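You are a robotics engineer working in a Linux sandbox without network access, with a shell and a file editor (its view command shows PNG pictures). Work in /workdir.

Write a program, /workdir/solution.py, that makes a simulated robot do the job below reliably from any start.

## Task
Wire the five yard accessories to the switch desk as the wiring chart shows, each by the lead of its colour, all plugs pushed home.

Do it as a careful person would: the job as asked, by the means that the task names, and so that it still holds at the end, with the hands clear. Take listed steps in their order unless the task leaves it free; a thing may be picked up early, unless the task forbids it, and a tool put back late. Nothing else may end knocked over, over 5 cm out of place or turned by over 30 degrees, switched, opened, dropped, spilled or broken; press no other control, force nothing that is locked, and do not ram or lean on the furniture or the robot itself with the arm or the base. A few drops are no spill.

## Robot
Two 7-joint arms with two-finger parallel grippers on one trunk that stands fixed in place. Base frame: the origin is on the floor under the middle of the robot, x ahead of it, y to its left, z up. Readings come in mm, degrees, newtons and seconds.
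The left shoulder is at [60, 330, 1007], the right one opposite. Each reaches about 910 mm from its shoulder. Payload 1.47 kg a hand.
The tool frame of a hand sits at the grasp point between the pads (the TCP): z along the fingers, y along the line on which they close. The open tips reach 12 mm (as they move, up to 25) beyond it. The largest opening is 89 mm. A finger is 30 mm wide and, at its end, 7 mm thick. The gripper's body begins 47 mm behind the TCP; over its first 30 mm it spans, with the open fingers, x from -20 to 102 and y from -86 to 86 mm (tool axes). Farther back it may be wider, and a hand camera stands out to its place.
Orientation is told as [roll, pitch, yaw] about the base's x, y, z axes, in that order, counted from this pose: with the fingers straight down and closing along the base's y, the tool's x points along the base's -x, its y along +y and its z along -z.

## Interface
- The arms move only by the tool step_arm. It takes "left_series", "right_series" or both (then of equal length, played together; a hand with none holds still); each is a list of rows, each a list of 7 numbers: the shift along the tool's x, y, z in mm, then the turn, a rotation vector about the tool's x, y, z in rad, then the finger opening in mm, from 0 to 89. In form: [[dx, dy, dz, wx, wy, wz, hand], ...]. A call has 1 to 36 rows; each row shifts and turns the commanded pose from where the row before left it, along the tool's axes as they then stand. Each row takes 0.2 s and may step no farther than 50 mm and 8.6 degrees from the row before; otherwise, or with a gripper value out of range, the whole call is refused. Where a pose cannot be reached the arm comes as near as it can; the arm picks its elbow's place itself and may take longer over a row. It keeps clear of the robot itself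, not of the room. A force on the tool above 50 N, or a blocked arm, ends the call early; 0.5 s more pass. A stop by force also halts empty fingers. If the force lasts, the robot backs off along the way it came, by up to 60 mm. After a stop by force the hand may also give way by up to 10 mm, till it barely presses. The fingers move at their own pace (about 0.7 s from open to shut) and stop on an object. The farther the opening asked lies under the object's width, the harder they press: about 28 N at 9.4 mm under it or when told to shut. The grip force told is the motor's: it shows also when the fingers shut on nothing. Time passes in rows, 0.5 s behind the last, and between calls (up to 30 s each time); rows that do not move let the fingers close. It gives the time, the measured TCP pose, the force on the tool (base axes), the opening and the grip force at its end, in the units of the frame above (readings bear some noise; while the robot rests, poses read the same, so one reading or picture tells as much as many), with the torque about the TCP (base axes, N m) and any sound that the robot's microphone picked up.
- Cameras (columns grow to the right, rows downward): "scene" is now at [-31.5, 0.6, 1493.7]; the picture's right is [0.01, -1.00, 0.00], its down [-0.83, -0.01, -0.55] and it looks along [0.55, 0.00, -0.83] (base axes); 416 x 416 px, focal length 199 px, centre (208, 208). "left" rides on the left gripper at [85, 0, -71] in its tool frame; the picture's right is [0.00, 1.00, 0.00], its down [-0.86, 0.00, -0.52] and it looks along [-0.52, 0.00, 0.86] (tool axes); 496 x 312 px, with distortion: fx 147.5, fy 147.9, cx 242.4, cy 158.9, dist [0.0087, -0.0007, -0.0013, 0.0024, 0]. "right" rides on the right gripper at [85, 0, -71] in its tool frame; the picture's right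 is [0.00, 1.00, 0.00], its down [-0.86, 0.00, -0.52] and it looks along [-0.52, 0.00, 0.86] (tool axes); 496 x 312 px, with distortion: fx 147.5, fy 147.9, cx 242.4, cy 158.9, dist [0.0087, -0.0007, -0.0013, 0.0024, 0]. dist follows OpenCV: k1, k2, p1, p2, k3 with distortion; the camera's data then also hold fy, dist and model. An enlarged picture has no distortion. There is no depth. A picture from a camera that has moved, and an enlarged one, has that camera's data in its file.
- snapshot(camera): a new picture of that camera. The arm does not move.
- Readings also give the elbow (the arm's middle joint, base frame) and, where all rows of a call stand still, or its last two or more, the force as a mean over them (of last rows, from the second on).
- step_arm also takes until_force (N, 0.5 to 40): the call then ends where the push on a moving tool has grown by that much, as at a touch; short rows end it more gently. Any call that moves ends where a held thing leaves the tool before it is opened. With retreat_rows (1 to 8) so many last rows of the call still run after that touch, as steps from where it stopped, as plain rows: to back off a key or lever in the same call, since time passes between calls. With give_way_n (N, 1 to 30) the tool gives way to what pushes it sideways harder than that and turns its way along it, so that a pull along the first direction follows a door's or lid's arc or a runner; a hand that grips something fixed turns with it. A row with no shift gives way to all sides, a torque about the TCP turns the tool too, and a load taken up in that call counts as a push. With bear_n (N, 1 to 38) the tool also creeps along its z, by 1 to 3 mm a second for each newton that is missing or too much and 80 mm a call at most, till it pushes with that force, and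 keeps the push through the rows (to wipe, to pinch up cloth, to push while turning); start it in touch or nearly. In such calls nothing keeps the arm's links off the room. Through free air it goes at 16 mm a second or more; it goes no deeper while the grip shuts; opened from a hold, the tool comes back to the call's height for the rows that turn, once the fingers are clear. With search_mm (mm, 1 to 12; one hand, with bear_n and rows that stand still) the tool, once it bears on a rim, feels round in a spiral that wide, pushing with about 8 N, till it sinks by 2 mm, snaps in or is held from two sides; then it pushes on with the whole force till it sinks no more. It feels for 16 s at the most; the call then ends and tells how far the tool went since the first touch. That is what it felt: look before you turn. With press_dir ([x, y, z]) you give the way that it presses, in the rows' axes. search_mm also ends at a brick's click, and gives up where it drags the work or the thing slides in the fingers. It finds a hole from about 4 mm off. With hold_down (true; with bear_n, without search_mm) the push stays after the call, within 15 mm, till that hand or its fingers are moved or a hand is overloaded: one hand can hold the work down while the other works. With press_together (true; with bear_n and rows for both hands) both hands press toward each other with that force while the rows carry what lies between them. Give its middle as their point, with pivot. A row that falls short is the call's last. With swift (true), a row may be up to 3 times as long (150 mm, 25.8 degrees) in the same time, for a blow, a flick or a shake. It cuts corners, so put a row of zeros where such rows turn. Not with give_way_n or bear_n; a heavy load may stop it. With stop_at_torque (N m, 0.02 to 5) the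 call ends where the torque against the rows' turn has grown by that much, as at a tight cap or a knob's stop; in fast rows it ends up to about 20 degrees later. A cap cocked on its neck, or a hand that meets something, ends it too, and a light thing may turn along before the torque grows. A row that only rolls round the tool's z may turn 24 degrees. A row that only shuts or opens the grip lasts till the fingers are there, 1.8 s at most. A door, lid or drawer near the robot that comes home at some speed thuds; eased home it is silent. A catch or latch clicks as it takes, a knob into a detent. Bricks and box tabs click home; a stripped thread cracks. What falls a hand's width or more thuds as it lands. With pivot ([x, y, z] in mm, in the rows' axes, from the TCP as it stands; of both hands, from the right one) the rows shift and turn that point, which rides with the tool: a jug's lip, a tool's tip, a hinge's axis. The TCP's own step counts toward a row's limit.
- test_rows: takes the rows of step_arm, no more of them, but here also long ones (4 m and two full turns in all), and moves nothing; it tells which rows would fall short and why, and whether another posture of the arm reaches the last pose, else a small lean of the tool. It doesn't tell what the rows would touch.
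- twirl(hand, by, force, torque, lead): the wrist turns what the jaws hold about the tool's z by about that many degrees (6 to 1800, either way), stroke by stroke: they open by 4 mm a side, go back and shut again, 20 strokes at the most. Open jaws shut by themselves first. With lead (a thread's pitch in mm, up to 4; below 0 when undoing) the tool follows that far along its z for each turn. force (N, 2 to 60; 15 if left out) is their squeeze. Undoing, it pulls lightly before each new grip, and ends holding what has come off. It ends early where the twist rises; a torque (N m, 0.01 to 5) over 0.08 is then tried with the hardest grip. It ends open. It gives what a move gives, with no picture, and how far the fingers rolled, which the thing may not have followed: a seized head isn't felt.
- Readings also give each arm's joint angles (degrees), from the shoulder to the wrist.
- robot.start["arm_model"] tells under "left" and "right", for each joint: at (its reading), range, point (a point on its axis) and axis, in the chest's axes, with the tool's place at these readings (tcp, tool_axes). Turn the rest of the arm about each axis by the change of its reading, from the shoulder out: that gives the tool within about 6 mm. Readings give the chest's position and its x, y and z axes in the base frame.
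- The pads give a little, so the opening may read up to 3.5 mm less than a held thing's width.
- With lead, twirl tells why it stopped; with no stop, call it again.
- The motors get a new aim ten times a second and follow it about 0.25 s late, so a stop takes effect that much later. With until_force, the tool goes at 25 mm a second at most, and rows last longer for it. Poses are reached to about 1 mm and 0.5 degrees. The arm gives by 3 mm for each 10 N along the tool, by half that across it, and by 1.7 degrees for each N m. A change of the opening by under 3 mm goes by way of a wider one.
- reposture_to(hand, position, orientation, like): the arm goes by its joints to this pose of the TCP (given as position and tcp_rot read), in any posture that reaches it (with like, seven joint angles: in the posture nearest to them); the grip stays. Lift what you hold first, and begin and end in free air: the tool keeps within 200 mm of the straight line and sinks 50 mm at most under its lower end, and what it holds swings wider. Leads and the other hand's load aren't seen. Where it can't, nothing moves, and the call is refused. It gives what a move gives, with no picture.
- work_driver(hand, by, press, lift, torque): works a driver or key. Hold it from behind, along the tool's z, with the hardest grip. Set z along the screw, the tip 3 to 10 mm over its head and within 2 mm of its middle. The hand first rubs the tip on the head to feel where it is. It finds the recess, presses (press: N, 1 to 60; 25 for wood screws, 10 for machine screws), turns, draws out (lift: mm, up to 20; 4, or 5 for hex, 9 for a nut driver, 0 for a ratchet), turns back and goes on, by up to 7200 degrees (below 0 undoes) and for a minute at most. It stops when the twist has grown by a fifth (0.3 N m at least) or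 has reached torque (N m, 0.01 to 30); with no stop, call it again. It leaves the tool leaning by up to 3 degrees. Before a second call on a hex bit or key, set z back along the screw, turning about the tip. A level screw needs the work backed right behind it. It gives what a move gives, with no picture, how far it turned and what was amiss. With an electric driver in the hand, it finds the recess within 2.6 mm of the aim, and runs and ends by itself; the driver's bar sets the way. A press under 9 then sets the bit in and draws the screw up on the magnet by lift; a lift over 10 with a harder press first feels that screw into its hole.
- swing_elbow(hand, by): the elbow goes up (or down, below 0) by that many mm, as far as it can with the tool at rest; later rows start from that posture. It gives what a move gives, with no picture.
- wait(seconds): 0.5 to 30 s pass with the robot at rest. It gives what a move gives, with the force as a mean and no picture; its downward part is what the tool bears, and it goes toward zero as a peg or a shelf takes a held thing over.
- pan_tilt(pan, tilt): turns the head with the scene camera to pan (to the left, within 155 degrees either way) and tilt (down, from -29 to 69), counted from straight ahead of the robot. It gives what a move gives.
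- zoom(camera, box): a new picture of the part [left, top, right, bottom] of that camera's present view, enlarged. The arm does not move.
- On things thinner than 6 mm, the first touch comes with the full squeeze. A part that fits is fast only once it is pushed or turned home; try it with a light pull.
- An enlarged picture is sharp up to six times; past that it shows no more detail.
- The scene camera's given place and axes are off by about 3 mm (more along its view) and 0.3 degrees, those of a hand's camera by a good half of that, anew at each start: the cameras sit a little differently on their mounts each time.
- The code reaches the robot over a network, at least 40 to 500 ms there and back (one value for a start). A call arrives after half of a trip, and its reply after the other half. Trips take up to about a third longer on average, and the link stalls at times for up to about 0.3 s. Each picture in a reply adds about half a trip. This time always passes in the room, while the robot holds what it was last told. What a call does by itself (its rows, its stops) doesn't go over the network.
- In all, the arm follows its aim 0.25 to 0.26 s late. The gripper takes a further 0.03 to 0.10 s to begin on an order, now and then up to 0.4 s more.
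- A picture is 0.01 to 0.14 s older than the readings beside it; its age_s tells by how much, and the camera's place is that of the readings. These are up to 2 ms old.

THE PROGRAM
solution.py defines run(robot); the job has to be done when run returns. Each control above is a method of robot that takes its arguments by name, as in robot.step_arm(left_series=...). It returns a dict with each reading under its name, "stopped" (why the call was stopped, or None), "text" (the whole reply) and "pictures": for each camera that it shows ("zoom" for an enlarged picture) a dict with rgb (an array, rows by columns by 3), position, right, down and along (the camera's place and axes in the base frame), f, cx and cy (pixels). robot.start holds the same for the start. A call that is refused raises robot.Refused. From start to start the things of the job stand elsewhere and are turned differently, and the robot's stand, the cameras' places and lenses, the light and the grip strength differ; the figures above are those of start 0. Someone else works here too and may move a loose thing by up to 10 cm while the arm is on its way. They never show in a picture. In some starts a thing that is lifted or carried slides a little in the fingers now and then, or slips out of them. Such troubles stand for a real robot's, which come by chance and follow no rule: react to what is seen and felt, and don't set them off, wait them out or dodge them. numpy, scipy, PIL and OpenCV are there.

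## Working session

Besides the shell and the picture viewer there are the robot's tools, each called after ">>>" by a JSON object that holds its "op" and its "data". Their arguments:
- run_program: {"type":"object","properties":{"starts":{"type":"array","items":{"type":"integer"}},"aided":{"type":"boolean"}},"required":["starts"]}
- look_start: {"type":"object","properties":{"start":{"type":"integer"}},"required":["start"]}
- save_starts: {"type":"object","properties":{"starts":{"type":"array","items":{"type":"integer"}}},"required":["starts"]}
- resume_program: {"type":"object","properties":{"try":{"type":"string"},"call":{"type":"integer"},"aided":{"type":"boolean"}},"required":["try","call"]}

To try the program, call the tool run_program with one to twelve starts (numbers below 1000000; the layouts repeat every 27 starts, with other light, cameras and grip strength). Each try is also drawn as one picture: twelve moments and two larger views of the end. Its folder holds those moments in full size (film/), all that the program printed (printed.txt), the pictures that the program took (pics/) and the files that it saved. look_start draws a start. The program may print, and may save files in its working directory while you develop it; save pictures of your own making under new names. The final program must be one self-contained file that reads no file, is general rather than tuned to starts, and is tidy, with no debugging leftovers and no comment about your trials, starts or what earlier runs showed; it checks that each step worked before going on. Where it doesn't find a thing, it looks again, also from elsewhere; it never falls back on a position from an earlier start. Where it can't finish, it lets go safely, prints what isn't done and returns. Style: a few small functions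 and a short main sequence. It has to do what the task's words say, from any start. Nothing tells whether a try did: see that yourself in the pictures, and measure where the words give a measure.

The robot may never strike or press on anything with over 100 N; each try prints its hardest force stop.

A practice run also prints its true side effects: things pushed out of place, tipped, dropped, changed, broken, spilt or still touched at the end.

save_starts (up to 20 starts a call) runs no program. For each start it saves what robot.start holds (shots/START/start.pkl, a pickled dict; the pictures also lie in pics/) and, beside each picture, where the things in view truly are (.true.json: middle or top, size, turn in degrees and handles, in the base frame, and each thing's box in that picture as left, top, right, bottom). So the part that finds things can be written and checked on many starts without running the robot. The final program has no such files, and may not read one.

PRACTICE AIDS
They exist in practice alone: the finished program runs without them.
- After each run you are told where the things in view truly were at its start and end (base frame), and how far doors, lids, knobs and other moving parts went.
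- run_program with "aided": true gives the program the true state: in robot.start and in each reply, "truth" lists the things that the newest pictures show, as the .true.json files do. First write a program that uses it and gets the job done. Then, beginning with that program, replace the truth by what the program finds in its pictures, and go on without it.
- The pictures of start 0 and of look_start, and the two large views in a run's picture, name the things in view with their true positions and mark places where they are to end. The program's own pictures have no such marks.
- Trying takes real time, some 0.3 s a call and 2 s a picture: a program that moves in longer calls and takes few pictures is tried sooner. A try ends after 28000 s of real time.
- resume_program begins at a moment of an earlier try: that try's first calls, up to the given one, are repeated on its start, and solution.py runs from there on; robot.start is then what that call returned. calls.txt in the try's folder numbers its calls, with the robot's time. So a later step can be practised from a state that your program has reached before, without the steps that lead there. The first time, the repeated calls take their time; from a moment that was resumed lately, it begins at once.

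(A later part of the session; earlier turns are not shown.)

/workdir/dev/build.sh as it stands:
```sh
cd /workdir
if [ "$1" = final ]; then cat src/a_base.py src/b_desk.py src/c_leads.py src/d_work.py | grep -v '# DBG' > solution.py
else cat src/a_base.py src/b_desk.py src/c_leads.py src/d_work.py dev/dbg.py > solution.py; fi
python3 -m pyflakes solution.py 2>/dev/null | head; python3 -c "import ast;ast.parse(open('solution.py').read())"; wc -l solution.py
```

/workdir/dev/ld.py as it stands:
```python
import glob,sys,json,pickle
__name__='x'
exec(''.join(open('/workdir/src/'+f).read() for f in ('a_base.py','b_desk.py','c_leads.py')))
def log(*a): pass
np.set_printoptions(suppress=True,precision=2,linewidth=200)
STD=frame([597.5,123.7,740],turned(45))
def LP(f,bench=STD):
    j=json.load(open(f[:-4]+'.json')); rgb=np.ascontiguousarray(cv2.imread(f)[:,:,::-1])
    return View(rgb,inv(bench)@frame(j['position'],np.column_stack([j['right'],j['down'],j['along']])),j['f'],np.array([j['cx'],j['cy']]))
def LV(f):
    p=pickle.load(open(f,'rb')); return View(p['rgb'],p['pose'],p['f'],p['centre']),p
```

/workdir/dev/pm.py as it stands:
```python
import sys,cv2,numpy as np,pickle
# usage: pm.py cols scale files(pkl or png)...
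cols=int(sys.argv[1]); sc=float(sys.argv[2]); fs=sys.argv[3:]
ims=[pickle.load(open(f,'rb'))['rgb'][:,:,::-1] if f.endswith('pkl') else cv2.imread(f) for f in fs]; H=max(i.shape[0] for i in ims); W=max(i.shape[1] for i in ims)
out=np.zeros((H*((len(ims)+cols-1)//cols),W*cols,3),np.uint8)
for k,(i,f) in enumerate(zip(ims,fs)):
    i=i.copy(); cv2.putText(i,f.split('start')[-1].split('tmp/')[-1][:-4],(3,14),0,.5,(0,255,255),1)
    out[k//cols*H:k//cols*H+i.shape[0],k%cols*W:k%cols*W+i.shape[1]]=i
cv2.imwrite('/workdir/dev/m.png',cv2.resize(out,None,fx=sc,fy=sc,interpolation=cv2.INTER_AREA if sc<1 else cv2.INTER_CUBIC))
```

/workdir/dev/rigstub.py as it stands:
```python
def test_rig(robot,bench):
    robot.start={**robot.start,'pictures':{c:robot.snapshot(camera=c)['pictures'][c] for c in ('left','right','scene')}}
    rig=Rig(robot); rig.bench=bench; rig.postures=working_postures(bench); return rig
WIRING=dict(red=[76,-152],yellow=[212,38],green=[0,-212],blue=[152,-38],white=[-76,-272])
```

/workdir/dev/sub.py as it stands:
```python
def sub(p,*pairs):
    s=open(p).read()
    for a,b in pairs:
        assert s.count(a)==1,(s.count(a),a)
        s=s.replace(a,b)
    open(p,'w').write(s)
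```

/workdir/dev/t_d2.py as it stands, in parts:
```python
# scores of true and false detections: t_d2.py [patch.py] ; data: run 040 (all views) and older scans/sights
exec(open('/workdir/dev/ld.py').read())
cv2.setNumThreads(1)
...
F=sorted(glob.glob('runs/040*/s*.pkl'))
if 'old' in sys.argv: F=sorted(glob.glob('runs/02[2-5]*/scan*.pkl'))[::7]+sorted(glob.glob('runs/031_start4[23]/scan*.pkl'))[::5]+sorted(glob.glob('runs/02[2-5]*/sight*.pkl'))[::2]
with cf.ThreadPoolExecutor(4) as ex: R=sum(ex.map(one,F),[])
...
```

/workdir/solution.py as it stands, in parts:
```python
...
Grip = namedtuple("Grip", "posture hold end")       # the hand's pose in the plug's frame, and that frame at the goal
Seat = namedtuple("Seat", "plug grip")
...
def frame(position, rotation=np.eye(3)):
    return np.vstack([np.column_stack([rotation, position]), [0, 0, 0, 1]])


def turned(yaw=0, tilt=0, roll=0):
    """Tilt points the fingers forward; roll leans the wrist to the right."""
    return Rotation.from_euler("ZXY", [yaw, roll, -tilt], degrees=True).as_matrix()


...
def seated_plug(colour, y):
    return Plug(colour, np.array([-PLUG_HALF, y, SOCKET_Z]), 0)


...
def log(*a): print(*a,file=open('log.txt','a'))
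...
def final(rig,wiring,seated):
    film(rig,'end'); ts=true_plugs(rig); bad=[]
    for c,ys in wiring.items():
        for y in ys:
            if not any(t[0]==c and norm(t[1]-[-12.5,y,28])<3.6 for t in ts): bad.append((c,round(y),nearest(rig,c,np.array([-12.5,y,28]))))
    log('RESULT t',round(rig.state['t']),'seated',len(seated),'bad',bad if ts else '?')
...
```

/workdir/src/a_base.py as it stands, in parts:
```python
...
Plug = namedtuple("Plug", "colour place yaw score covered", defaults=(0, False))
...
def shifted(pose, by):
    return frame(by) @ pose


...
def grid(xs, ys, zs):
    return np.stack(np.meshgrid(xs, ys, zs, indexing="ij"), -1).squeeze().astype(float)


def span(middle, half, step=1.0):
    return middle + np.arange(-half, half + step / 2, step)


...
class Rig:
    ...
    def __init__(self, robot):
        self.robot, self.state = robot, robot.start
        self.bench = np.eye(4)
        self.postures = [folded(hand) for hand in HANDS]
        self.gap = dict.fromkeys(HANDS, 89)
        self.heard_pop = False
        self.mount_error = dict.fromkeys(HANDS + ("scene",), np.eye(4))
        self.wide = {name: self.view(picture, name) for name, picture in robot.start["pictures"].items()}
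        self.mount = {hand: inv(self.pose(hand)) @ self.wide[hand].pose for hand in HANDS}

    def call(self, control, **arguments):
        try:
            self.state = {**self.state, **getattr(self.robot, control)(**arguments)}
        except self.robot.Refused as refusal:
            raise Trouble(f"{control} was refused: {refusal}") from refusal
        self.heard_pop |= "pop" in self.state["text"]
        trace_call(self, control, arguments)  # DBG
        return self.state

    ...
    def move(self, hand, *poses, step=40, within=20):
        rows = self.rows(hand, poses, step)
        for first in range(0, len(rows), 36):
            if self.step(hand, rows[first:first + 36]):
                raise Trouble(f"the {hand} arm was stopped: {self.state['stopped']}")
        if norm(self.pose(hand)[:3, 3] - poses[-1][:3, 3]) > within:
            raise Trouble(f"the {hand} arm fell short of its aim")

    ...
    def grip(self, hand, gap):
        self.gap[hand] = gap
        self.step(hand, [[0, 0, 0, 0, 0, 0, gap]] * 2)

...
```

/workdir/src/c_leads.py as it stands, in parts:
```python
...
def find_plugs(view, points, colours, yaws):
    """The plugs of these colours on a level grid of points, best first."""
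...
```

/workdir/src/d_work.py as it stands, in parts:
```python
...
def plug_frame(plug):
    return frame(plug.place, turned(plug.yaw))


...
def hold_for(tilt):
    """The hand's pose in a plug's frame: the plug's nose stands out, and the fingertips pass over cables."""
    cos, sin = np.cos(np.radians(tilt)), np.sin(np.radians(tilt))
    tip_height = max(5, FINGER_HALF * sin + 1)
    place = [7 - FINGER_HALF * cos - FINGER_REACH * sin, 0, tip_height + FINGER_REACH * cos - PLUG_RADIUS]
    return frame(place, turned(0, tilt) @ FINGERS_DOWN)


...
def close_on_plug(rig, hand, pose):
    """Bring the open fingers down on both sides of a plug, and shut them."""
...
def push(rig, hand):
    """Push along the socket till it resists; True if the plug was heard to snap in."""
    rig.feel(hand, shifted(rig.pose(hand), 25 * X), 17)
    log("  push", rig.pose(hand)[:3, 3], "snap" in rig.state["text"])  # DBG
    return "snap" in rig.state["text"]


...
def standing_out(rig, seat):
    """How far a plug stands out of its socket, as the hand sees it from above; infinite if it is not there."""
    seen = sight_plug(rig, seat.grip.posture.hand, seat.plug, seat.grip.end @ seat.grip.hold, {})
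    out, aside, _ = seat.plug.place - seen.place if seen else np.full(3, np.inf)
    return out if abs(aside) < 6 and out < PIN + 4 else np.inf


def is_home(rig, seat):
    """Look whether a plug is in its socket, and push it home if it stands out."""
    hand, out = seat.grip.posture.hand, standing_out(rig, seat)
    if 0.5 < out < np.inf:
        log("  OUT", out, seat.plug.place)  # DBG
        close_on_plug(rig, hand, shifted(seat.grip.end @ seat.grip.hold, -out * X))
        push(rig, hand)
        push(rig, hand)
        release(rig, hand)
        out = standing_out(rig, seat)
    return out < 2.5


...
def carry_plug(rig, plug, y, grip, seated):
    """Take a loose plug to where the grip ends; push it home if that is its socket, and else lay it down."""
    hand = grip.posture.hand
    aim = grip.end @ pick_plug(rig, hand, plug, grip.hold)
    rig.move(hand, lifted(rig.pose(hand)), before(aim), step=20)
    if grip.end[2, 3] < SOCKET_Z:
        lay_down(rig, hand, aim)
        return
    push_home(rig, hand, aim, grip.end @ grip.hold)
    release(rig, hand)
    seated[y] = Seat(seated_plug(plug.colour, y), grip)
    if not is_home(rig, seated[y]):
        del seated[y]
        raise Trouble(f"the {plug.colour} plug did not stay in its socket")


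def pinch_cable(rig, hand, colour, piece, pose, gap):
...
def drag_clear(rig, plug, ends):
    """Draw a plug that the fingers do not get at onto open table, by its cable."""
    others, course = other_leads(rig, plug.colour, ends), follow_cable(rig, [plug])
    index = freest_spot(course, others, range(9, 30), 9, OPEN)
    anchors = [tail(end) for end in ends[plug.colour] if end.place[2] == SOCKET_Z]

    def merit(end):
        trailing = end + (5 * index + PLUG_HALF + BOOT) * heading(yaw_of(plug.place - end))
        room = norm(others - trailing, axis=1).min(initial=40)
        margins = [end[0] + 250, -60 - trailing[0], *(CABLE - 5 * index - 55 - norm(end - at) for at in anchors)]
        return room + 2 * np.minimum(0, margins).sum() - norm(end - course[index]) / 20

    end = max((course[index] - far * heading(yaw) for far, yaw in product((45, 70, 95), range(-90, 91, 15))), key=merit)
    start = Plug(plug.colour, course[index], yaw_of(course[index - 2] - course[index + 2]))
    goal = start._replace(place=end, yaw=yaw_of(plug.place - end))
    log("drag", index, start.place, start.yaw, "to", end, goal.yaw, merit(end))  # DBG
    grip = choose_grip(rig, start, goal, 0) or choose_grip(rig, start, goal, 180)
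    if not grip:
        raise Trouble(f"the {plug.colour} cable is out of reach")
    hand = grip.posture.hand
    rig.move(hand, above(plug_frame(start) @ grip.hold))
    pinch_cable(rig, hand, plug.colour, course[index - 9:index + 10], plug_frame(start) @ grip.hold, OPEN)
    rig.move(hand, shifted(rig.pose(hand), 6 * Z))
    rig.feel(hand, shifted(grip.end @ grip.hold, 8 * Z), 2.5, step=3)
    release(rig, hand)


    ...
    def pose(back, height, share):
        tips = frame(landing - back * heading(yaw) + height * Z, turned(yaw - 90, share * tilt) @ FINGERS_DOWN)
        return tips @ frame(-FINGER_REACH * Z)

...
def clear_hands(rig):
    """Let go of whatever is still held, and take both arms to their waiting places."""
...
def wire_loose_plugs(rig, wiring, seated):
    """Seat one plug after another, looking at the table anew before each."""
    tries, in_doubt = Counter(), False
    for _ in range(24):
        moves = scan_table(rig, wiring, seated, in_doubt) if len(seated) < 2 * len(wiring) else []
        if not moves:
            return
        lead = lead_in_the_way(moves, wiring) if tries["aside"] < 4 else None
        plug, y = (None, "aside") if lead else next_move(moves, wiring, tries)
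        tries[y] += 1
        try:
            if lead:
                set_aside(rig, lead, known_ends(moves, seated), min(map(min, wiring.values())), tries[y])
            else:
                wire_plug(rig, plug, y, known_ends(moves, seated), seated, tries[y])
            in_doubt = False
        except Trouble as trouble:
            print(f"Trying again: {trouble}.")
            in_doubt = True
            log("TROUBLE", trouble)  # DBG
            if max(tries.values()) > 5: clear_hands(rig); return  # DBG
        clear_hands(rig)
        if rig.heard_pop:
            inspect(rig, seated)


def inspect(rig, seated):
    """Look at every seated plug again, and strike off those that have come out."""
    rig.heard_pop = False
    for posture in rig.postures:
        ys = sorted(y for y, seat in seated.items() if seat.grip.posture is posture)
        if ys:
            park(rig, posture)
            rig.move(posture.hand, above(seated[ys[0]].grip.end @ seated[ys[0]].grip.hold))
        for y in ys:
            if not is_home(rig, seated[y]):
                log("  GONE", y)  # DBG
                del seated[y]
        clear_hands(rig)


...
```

>>> {"op": "resume_program", "data": {"try": "043_start1085", "call": 233}}

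```text
start 1085: the program ran to its end; ended at 1033 s after 244 calls; force stops 0; side effects: none; picture: runs/049_start1085/film.png
truly, at the start (base frame, mm): red lead middle [467.0, -120.0, 742.0]; red plug middle [505.0, -13.0, 746.0], turned 147.0 degrees; red plug middle [549.0, -41.0, 746.0], turned 147.0 degrees; yellow lead middle [434.0, 74.0, 743.0]; yellow plug middle [497.0, 169.0, 746.0], turned 133.0 degrees; yellow plug middle [533.0, 131.0, 746.0], turned 133.0 degrees; green lead middle [633.0, -219.0, 743.0]; green plug middle [676.0, -113.0, 746.0], turned 144.0 degrees; green plug middle [719.0, -143.0, 746.0], turned 144.0 degrees; blue lead middle [566.0, -49.0, 743.0]; blue plug middle [628.0, 46.0, 746.0], turned 133.0 degrees; blue plug middle [664.0, 8.0, 746.0], turned 133.0 degrees; white lead middle [287.0, 104.0, 743.0]; white plug middle [355.0, 195.0, 746.0], turned 130.0 degrees; white plug middle [389.0, 155.0, 746.0], turned 130.0 degrees; door lever middle [361.0, 519.0, 1021.0], turned to -0.0 degrees (shut 0.0, open 40.0)
truly, at the end (base frame, mm): red lead middle [549.0, 20.0, 753.0]; red plug middle [532.0, 166.0, 768.0], turned 134.0 degrees; red plug middle [696.0, 7.0, 768.0], turned 135.0 degrees; yellow lead middle [427.0, 130.0, 752.0]; yellow plug middle [439.0, 265.0, 768.0], turned 135.0 degrees; yellow plug middle [562.0, 142.0, 768.0], turned 135.0 degrees; green lead middle [593.0, -29.0, 754.0]; green plug middle [588.0, 114.0, 768.0], turned 135.0 degrees; green plug middle [738.0, -35.0, 768.0], turned 135.0 degrees; blue lead middle [479.0, 81.0, 754.0]; blue plug middle [481.0, 222.0, 768.0], turned 136.0 degrees; blue plug middle [615.0, 88.0, 768.0], turned 135.0 degrees; white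 lead middle [644.0, -83.0, 755.0]; white plug middle [642.0, 61.0, 768.0], turned 135.0 degrees; white plug middle [781.0, -78.0, 768.0], turned 135.0 degrees; door lever middle [361.0, 519.0, 1021.0], turned to -0.0 degrees (shut 0.0, open 40.0)
truly, parts that move: door lever turns from 0 (shut) to 40 (open) degrees: -0 at the start, -0 to -0 on the way, -0 at the end; door turns from 0 (shut) to 100 (open) degrees: 0 at the start, 0 to 0 on the way, 0 at the end
```

```bash
cd /workdir && d=$(ls -d runs/049*); grep -vE "pre|hold|push|sight|scan" $d/log.txt | cut -c1-200; grep -B1 -A3 "gap 2\.[0-9] " $d/moves.txt | cut -c1-130,170-260; python3 dev/pm.py 4 0.9 $(ls $d/bend*.pkl $d/sight0[3-4].pkl $d/end*.pkl)
```

```text
plan 28.0 red [-93.  -27.    6.5] -30.0 -> -152
grip left -140 tilt 8 roll 0 turn 0 [ -12.5 -152.    28. ] 0
  covered True
drag 25 [-203.    72.5    0. ] -48.22738295403911 to [-203.   167.5    0. ] -59.643966804505936 21.909078689017782
grip left -140 tilt 8 roll 0 turn 0 [-203.   167.5    0. ] -59.643966804505936
  bend 0.61 [1. 0. 0.]
  pinch [-209.7   81.6   27. ] 10.8
  pinch [-209.8   81.4   26.9] 2.6
plan 39.4 red [-153.    59.     6.5] -70.0 -> -152
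grip left -140 tilt 8 roll 0 turn 0 [ -12.5 -152.    28. ] 0
plan 5.0 green [-111.  -228.     6.5] 10.0 -> 0
grip right 100 tilt 8 roll 0 turn 0 [-12.5   0.   28. ] 0
plan 2.6 green [ -95.  -260.     6.5] -60.0 -> -212
grip right -145 tilt 20 roll 0 turn 0 [ -12.5 -212.    28. ] 0
plan 2.6 white [-131.  -335.     6.5] 40.0 -> -76
grip right 100 tilt 8 roll 0 turn 0 [-12.5 -76.   28. ] 0
plan 0.0 white [-128.  -375.     6.5] -80.0 -> -272
grip right -145 tilt 20 roll -15 turn 0 [ -12.5 -272.    28. ] 0
RESULT t 1032 seated 10 bad ?
42 633.8 step_arm left [-209.8   81.4   26.9] [-48.2   8.1   0. ] F [ 0.1 -0.4  0.1] gap 10.8 J [  40.   14.    2.  139.  -16.   2d in row 2 (left hand): the force on the tool changed by as much as was asked; the commande
43 635.2 step_arm left [-209.8   81.4   26.9] [-48.2   8.1   0. ] F [ 0.6 -1.  -0.8] gap 2.6 J [  40.   14.    2.  139.  -16.   21
44 636.3 step_arm left [-209.8   81.4   33.3] [-48.2   8.1   0. ] F [-0.2 -0.2  0. ] gap 2.6 J [  40.   13.    2.  139.  -15.   22
45 643.6 step_arm left [-207.   176.8   32. ] [-59.6   8.2  -0.1] F [ 1.7 -2.  -0.1] gap 2.6 J [  36.   -0.    4.  160.  -15.   14
46 645.0 step_arm left [-207.4  177.3   31.3] [-59.6   8.2   0. ] F [ 0.7 -0.6 -0.5] gap 21.5 J [  36.   -0.    4.  160.  -15.   1]
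47 646.7 step_arm left [-209.9  182.2   75.4] [-59.7   8.3  -0.1] F [ 1.6 -2.2 -0.5] gap 22.1 J [  38.  -11.    4.  160.   -8.   2]
48 648.4 step_arm left [-250.1  180.8  200.3] [-59.6   8.    0. ] F [-0.6 -0.9  0.3] gap 21.4 J [  44.  -28.    6.  150.   -2.   5]
```

View /workdir/dev/m.png

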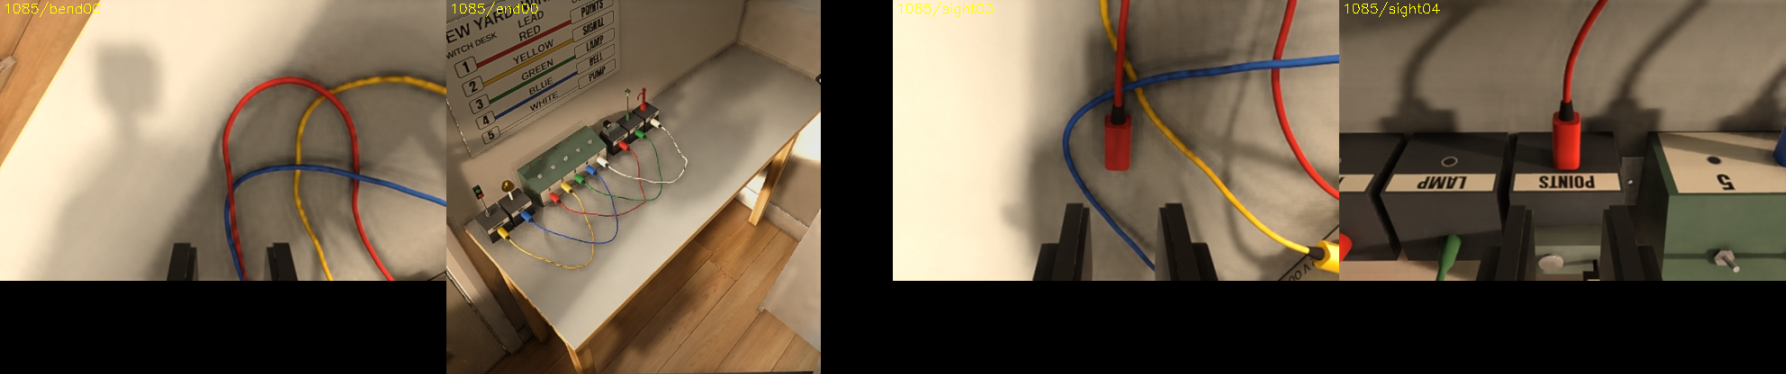

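```bash
cd /workdir && cat > /tmp/r9.py <<'E'
exec(open('/workdir/dev/ld.py').read())
out=[]
for d in sorted(glob.glob('/workdir/runs/0[23]*')+glob.glob('/workdir/runs/040*')):
    row=[]
    for f in sorted(glob.glob(d+'/sight*.pkl')):
        v,o=LV(f); plug=Plug(*o['plug'])
        if plug.place[2]<10: continue
        points = grid(span(plug.place[0], 70), span(plug.place[1], 70), plug.place[2])
        near=[s for s in find_plugs(v,points,[plug.colour],span(plug.yaw,12,3)) if norm(s.place-plug.place)<22 and s.score>.5]
        if near: row.append((plug.colour[0],int(plug.place[1]),round(float(plug.place[0]-near[0].place[0]))))
    if row: print(d[14:],' '.join(f'{c}{x}' for c,y,x in row)); out+=row
for c in 'rygbw': print(c,sorted(Counter(x for cc,y,x in out if cc==c).items()))
E
python3 /tmp/r9.py; grep -h "OUT" runs/0[234]*/log.txt | head -20
```

```text
020_start28 y-2 y-3 b-3 b-2 r-2 g-2 g-2 w-2 w-2 r-3
020_start29 y-2 y-3 b-3 b-3 r-3 r-3 g-2 g-3 w-1 w-1
020_start30 y-2 y-3
020_start31 y-3 b-3 y-2 b-2 r-3 r-3 g-2 g-2 w-1 w-2
021_start28 r6
022_start30 y-3 y-4 b-4 b-3 r-5 r-4 g-3 g-3 w-2 w-2 g-3 r-4 b-3 g-3 y-3 r-4 b-4 y-4 w-2 w-2
022_start32 y-2 y-4 b-3 b-2 r-1 r-2 g-2 g-2 w-2 w-2 r-2 b-1 y-2 r-1 b-3 y-4 w-2 g-2 w-1 g-2
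022_start33 y-3 b-3 y-2 b-2 r-3 r-2 g-2 g-2 w-1 w-1 r-2 b-2 y-2 r-2 b-3 y-3 w-1 g-2 g-2
025_start34 y-4 b-3 b-4 y-4 g-3 r-3 r-3 g-2 w0 w0 r-4 b-3 g-3 y-3 r-3 b-4 y-4 w0 g-1 w0
025_start35 y-2 y-3 b-2 b-3 r-3 r-3 g-1 g-1 w0 w-1 r-2 b-2 y-2 r-2 b-3 y-3 w-1 g-1 w-1 g-1
025_start37 y-2 y-3 b-3 b-2 r-3 r-3 g-1 g-2 w-1 w-2 r-3 b-2 y-2 r-3 b-3 y-3 w-2 g-2 w-2 g-1
026_start36 y-3 y-3 b-3 b-3 r-4 r-3 g-3 g-3 w1 w1 w-2 r-3 b-2 g-2 y-2 r-3 b-2 y-3 w-2 g-3 w0
026_start38 y-3 y-4 b-3 b-5 r-3 r-3 g-2 w-3 w-5 r-3 b-2 y-3 r-3 b-3 y-3 w-1 g-1 w-3
026_start39 y-3 b-3 b-3 y-2 r-3 r-3 g-2 g-3 w0 w-3 g-2 r-3 b-2 y-2 r-3 b-3 y-3 w-2 g-2 w0
026_start40 y-3 b-1 b-3 y-2 r-2 r-2 g-1 g-2 w-1 w-1 b-1 y-2 r-2 b-3 y-3 w-1 g-2 g-1 r-2 w-1
027_start38 g-4
031_start41 y-2 y-2 b-2 b-2 r-2 r-2 g-2 g-1 w-1 w-1 g-1 r-2 b-2 g-2 y-2 r-2 b-2 y-2 w-1 w-1
031_start42 y-2 y-2 b-2 b-1 r-2 r-1 g-1 g-2 w-1 w-1 b-2 y-2 r-2 b-2 y-3 w-2 g-2 r-2 w-1 g-1
031_start43 y-1 y-2 b-2 b-2 r-2 r-2 g-1 g-2 w1 w-1 w-2 w-1 g-3 r-2 b-1 g-1 y-1 r-2 b-2 y-2 w-1
034_start18 w-3
r [(-5, 1), (-4, 5), (-3, 26), (-2, 23), (-1, 3), (6, 1)]
y [(-4, 8), (-3, 24), (-2, 26), (-1, 2)]
g [(-4, 1), (-3, 12), (-2, 28), (-1, 16)]
b [(-5, 1), (-4, 4), (-3, 25), (-2, 23), (-1, 5)]
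w [(-5, 1), (-3, 4), (-2, 18), (-1, 26), (0, 8), (1, 3)]
  OUT 1.0 [-12.5 -75.8  28. ]
  OUT 1.0 [-12.5 -75.5  28. ]
```

```bash
cd /workdir && python3 - <<'E'
exec(open('dev/sub.py').read())
sub('src/a_base.py',
("        self.heard_pop = False\n","        self.tugged = False         # whether seated plugs may have been pulled at since they were last inspected\n"),
('self.heard_pop |=','self.tugged |='))
sub('src/d_work.py',
("CABLE - 5 * index - 55","CABLE - 5 * index - 70"),
('''def is_home(rig, seat):
    """Look whether a plug is in its socket, and push it home if it stands out."""
    hand, out = seat.grip.posture.hand, standing_out(rig, seat)
    if 0.5 < out < np.inf:
''','''def is_home(rig, seat):
    """Look whether a plug is in its socket, and push it home if it stands out or may have been pulled at."""
    hand, out = seat.grip.posture.hand, standing_out(rig, seat)
    if out < np.inf and (out > 0.5 or rig.tugged):
'''),
("shifted(seat.grip.end @ seat.grip.hold, -out * X))","shifted(seat.grip.end @ seat.grip.hold, -max(out, 0) * X))"),
('''    rig.move(hand, shifted(rig.pose(hand), 6 * Z))
''','''    rig.tugged = True
    rig.move(hand, shifted(rig.pose(hand), 6 * Z))
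'''),
("        if rig.heard_pop:\n","        if rig.tugged:\n"),
("    rig.heard_pop = False\n",""),
('''                del seated[y]
        clear_hands(rig)
''','''                del seated[y]
        clear_hands(rig)
    rig.tugged = False
'''))
E
sed -n '/^def wire_plug/,$p' src/d_work.py
```

```text
def wire_plug(rig, plug, y, ends, seated, attempt):
    """Wire a loose plug; but at every third attempt, and at first where a cable lies on it, only draw it clear."""
    if attempt % 3:
        grip = plan_grip(rig, plug, y)
        plug = hover_over(rig, grip.posture.hand, plug, grip.hold, seated)
        log("  covered", plug.covered) if plug.covered else None  # DBG
        if attempt > 4 or not plug.covered:
            carry_plug(rig, plug, y, grip, seated)
            return
        clear_hands(rig)
    drag_clear(rig, plug, ends)


def wire_loose_plugs(rig, wiring, seated):
    """Seat one plug after another, looking at the table anew before each."""
    tries, in_doubt = Counter(), False
    for _ in range(24):
        moves = scan_table(rig, wiring, seated, in_doubt) if len(seated) < 2 * len(wiring) else []
        if not moves:
            return
        lead = lead_in_the_way(moves, wiring) if tries["aside"] < 4 else None
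        plug, y = (None, "aside") if lead else next_move(moves, wiring, tries)
        tries[y] += 1
        try:
            if lead:
                set_aside(rig, lead, known_ends(moves, seated), min(map(min, wiring.values())), tries[y])
            else:
                wire_plug(rig, plug, y, known_ends(moves, seated), seated, tries[y])
            in_doubt = False
        except Trouble as trouble:
            print(f"Trying again: {trouble}.")
            in_doubt = True
            log("TROUBLE", trouble)  # DBG
            if max(tries.values()) > 5: clear_hands(rig); return  # DBG
        clear_hands(rig)
        if rig.tugged:
            inspect(rig, seated)


def inspect(rig, seated):
    """Look at every seated plug again, and strike off those that have come out."""
    for posture in rig.postures:
        ys = sorted(y for y, seat in seated.items() if seat.grip.posture is posture)
        if ys:
            park(rig, posture)
            rig.move(posture.hand, above(seated[ys[0]].grip.end @ seated[ys[0]].grip.hold))
        for y in ys:
            if not is_home(rig, seated[y]):
                log("  GONE", y)  # DBG
                del seated[y]
        clear_hands(rig)
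    rig.tugged = False


def run(robot):
    rig, wiring, seated = Rig(robot), {}, {}
    for _ in range(3):
        try:
            wiring = wiring or find_wiring(rig)
            wire_loose_plugs(rig, wiring, seated)
            log("inspect")  # DBG
            inspect(rig, seated)
            if len(seated) == 2 * len(wiring):
                break
            break  # DBG
        except Trouble as trouble:
            print(f"Trying again: {trouble}.")
            log("STOPPED", trouble)  # DBG
            clear_hands(rig)
    undone = [colour for colour in COLOURS if not wiring or any(y not in seated for y in wiring[colour])]
    print(f"Not wired: {', '.join(undone)}." if undone else "All five leads are wired and pushed home.")
    final(rig, wiring, seated)  # DBG
```

```bash
cd /workdir && python3 - <<'E'
exec(open('dev/sub.py').read())
sub('src/d_work.py',
('''def is_home(rig, seat):
    """Look whether a plug is in its socket, and push it home if it stands out or may have been pulled at."""
    hand, out = seat.grip.posture.hand, standing_out(rig, seat)
    if out < np.inf and (out > 0.5 or rig.tugged):
        log("  OUT", out, seat.plug.place)  # DBG
        close_on_plug(rig, hand, shifted(seat.grip.end @ seat.grip.hold, -max(out, 0) * X))
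        push(rig, hand)
        push(rig, hand)
''','''def is_home(rig, seat, tugged=False):
    """Look whether a plug is in its socket, and push it home if it stands out or may have been pulled at."""
    hand, out = seat.grip.posture.hand, standing_out(rig, seat)
    if out < np.inf and (out > 0.5 or tugged):
        log("  OUT", out, seat.plug.place)  # DBG
        with suppress(Trouble):
            close_on_plug(rig, hand, shifted(seat.grip.end @ seat.grip.hold, -max(out, 0) * X))
            push(rig, hand)
            push(rig, hand)
'''),
('''come out."""
    for posture''','''come out."""
    tugged, rig.tugged = rig.tugged, False
    for posture'''),
("            if not is_home(rig, seated[y]):\n                log","            if not is_home(rig, seated[y], tugged):\n                log"),
("        clear_hands(rig)\n    rig.tugged = False\n","        clear_hands(rig)\n"),
("            if len(seated) == 2 * len(wiring):\n","            if len(seated) == 2 * len(wiring) and not rig.tugged:\n"))
E
cat > dev/x11.py <<'E'
def run(robot):
    rig=test_rig(robot,frame([597.5,123.7,740],turned(45)))
    seated={y:Seat(seated_plug(c,y),Grip(rig.postures[0],hold_for(8),plug_frame(seated_plug(c,y)))) for c,ys in WIRING.items() for y in ys if y in (212,38,152,-38,76)}
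    wire_loose_plugs(rig,WIRING,seated); rig.tugged=True; inspect(rig,seated); final(rig,WIRING,seated)
E
bash dev/build.sh; cat dev/rigstub.py dev/x11.py >> solution.py
```

```text
1178 solution.py
```

>>> {"op": "resume_program", "data": {"try": "043_start1085", "call": 233}}

```text
start 1085: the program ran to its end; ended at 1415 s after 453 calls; force stops 0; side effects: none; picture: runs/050_start1085/film.png
truly, at the start (base frame, mm): red lead middle [467.0, -120.0, 742.0]; red plug middle [505.0, -13.0, 746.0], turned 147.0 degrees; red plug middle [549.0, -41.0, 746.0], turned 147.0 degrees; yellow lead middle [434.0, 74.0, 743.0]; yellow plug middle [497.0, 169.0, 746.0], turned 133.0 degrees; yellow plug middle [533.0, 131.0, 746.0], turned 133.0 degrees; green lead middle [633.0, -219.0, 743.0]; green plug middle [676.0, -113.0, 746.0], turned 144.0 degrees; green plug middle [719.0, -143.0, 746.0], turned 144.0 degrees; blue lead middle [566.0, -49.0, 743.0]; blue plug middle [628.0, 46.0, 746.0], turned 133.0 degrees; blue plug middle [664.0, 8.0, 746.0], turned 133.0 degrees; white lead middle [287.0, 104.0, 743.0]; white plug middle [355.0, 195.0, 746.0], turned 130.0 degrees; white plug middle [389.0, 155.0, 746.0], turned 130.0 degrees; door lever middle [361.0, 519.0, 1021.0], turned to -0.0 degrees (shut 0.0, open 40.0)
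truly, at the end (base frame, mm): red lead middle [550.0, 21.0, 753.0]; red plug middle [535.0, 168.0, 768.0], turned 135.0 degrees; red plug middle [696.0, 7.0, 768.0], turned 135.0 degrees; yellow lead middle [428.0, 130.0, 752.0]; yellow plug middle [439.0, 265.0, 768.0], turned 135.0 degrees; yellow plug middle [562.0, 142.0, 768.0], turned 135.0 degrees; green lead middle [593.0, -28.0, 754.0]; green plug middle [589.0, 115.0, 768.0], turned 135.0 degrees; green plug middle [738.0, -35.0, 768.0], turned 135.0 degrees; blue lead middle [479.0, 81.0, 753.0]; blue plug middle [481.0, 222.0, 768.0], turned 135.0 degrees; blue plug middle [615.0, 88.0, 768.0], turned 135.0 degrees; white lead middle [645.0, -83.0, 756.0]; white plug middle [642.0, 61.0, 768.0], turned 135.0 degrees; white plug middle [781.0, -78.0, 768.0], turned 136.0 degrees; door lever middle [361.0, 519.0, 1021.0], turned to -0.0 degrees (shut 0.0, open 40.0)
truly, parts that move: door lever turns from 0 (shut) to 40 (open) degrees: -0 at the start, -0 to -0 on the way, -0 at the end; door turns from 0 (shut) to 100 (open) degrees: 0 at the start, 0 to 0 on the way, 0 at the end
```

```bash
cd /workdir && d=$(ls -d runs/050*); grep -vE "pre|hold|sight|scan|grip" $d/log.txt | cut -c1-100 | tr '\n' ';' | sed 's/  */ /g'; python3 dev/pm.py 4 0.9 $(ls $d/end*.pkl) $(ls $d/sight*.pkl | tail -20 | awk 'NR%3==0')
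```

```text
plan 28.0 red [-94. -26. 6.5] -30.0 -> -152; covered True;drag 25 [-202. 73.3 0. ] -50.00243991134885 to [-202. 143.3 0. ] -56.344786007771326 5.89; bend 0.61 [ 1. -1. 0.]; pinch [-208.3 81.6 27. ] 10.8; pinch [-208.4 81.4 26.9] 2.8; OUT -2.0 [-12.5 -38. 28. ]; push [-23.7 -38. 51.9] False; push [-23.8 -37.9 51.8] False; OUT -1.0 [-12.5 38. 28. ]; push [-23.3 37.9 52.4] False; push [-23.3 37.9 52.4] False; OUT -2.0 [-12.5 76. 28. ]; push [-22.7 76. 51.4] False; push [-22.6 76. 51.5] False; OUT -1.0 [-12.5 152. 28. ]; push [-22.7 152.1 52.2] False; push [-22.3 152. 52.5] False; OUT -2.0 [-12.5 212. 28. ]; push [-24.5 212.4 50.8] False; push [-24.3 212.3 50.9] False;plan 29.7 red [-153. 43. 6.5] -60.0 -> -152; push [ -24.1 -152.1 52. ] True; push [ -23.5 -152.5 51.8] False;plan 5.0 green [-111. -227. 6.5] 10.0 -> 0; push [-18.5 0.1 51.9] True; push [-17.9 0.2 51.5] False;plan 2.6 green [ -95. -261. 6.5] -60.0 -> -212; push [ -23.2 -212. 51.4] True; push [ -23.2 -212. 51.3] False;plan 2.6 white [-131. -335. 6.5] 40.0 -> -76; push [-18.9 -76.2 52. ] True; push [-18.9 -76.2 52. ] False;plan 0.0 white [-129. -375. 6.5] -80.0 -> -272; push [ -22.4 -266.6 50.9] False; push [ -22.4 -266.4 50.9] False; search [ -22.4 -267.1 51.3] head pan, tilt: [-1.0, 49.9]; push [ -22.1 -266.6 51.6] False; push [ -29.4 -266.4 50.1] True; push [ -29.6 -266.4 49.8] False; OUT -2.0 [ -12.5 -152. 28. ]; push [ -24.4 -152.1 51.8] False; push [ -24.4 -151.8 51.9] False; OUT -1.0 [-12.5 -38. 28. ]; push [-23. -38.1 51.4] False; push [-22.9 -38. 51.4] False; OUT -1.0 [-12.5 38. 28. ]; push [-23.5 38. 51.7] False; push [-23.6 38.2 51.6] False; OUT -2.0 [-12.5 76. 28. ]; push [-23.1 75.9 50.6] False; push [-23.1 76.1 50.7] False; OUT -2.0 [-12.5 152. 28. ]; push [-23.7 152.2 51.4] False; push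 [-23.7 152.2 51.4] False; OUT -2.0 [-12.5 212. 28. ]; push [-23.6 212. 51.6] False; push [-23.6 211.7 51.6] False; OUT -7.0 [ -12.5 -272. 28. ]; push [ -28.6 -266.9 50.2] False; push [ -28.5 -266.8 50.4] False; OUT -6.0 [ -12.5 -212. 28. ]; push [ -27.4 -212.2 51.8] False; push [ -27.4 -212.2 51.8] False; OUT -5.0 [-12.5 -76. 28. ]; push [-23.3 -75.8 51.5] False; push [-23.3 -75.9 51.5] False; OUT -5.0 [-12.5 0. 28. ]; push [-23.5 0.2 51.7] False; push [-23.5 0. 51.8] False;RESULT t 1414 seated 10 bad ?;
```

View /workdir/dev/m.png

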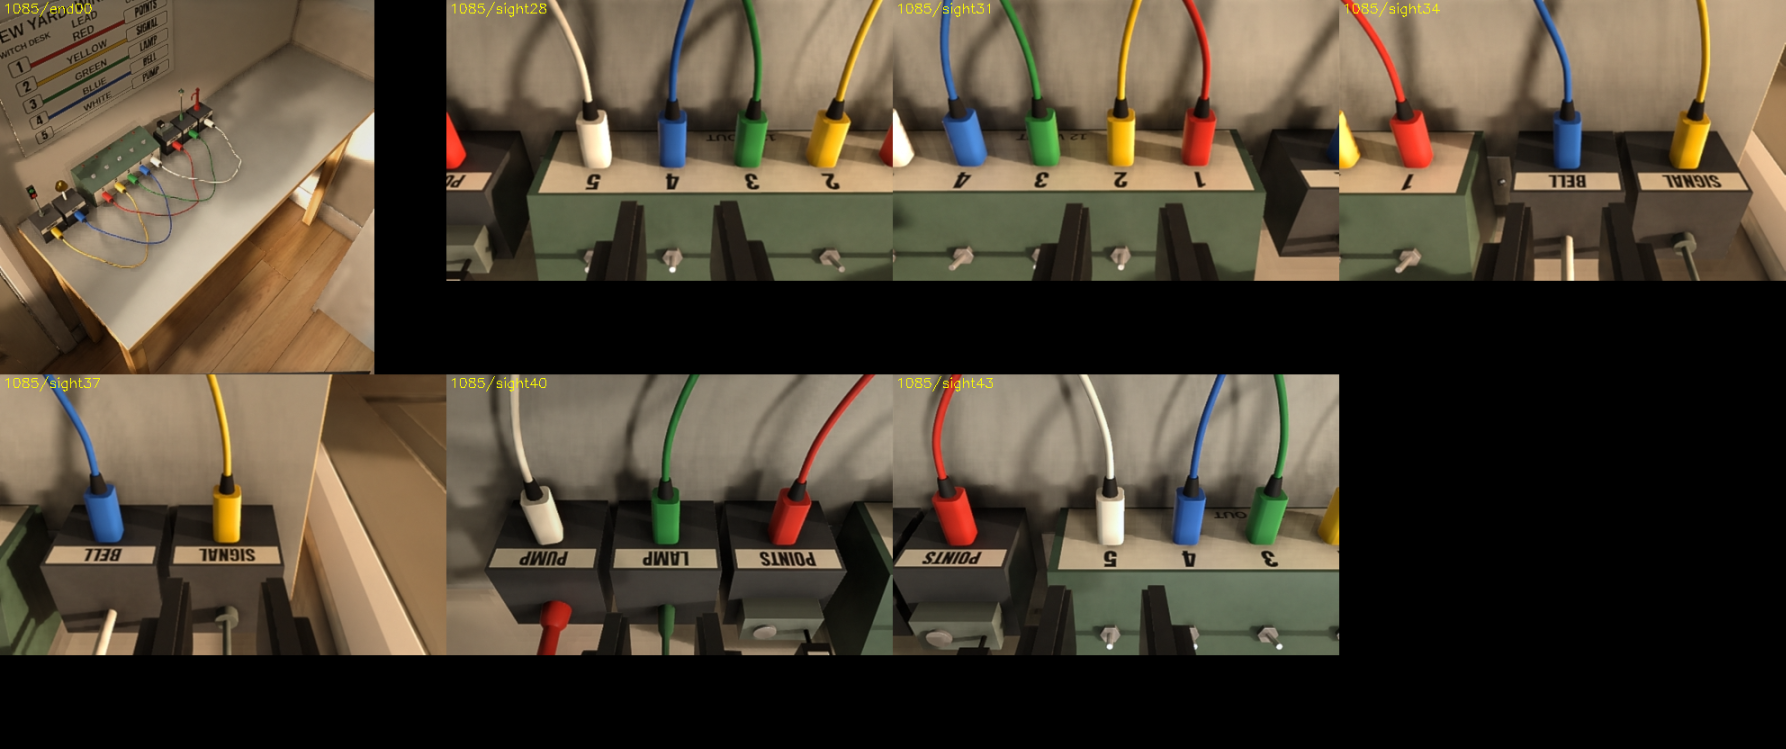

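```bash
cd /workdir && bash dev/build.sh final && awk 'length>120' solution.py; wc -l solution.py; python3 -m pyflakes solution.py; grep -nE "[^.]log\(|dump|note_|film\(|check_scan|trace_call|final\(" solution.py; cp solution.py dev/final_v6.py
```

```text
1096 solution.py
1096 solution.py
python3.13: No module named pyflakes
```

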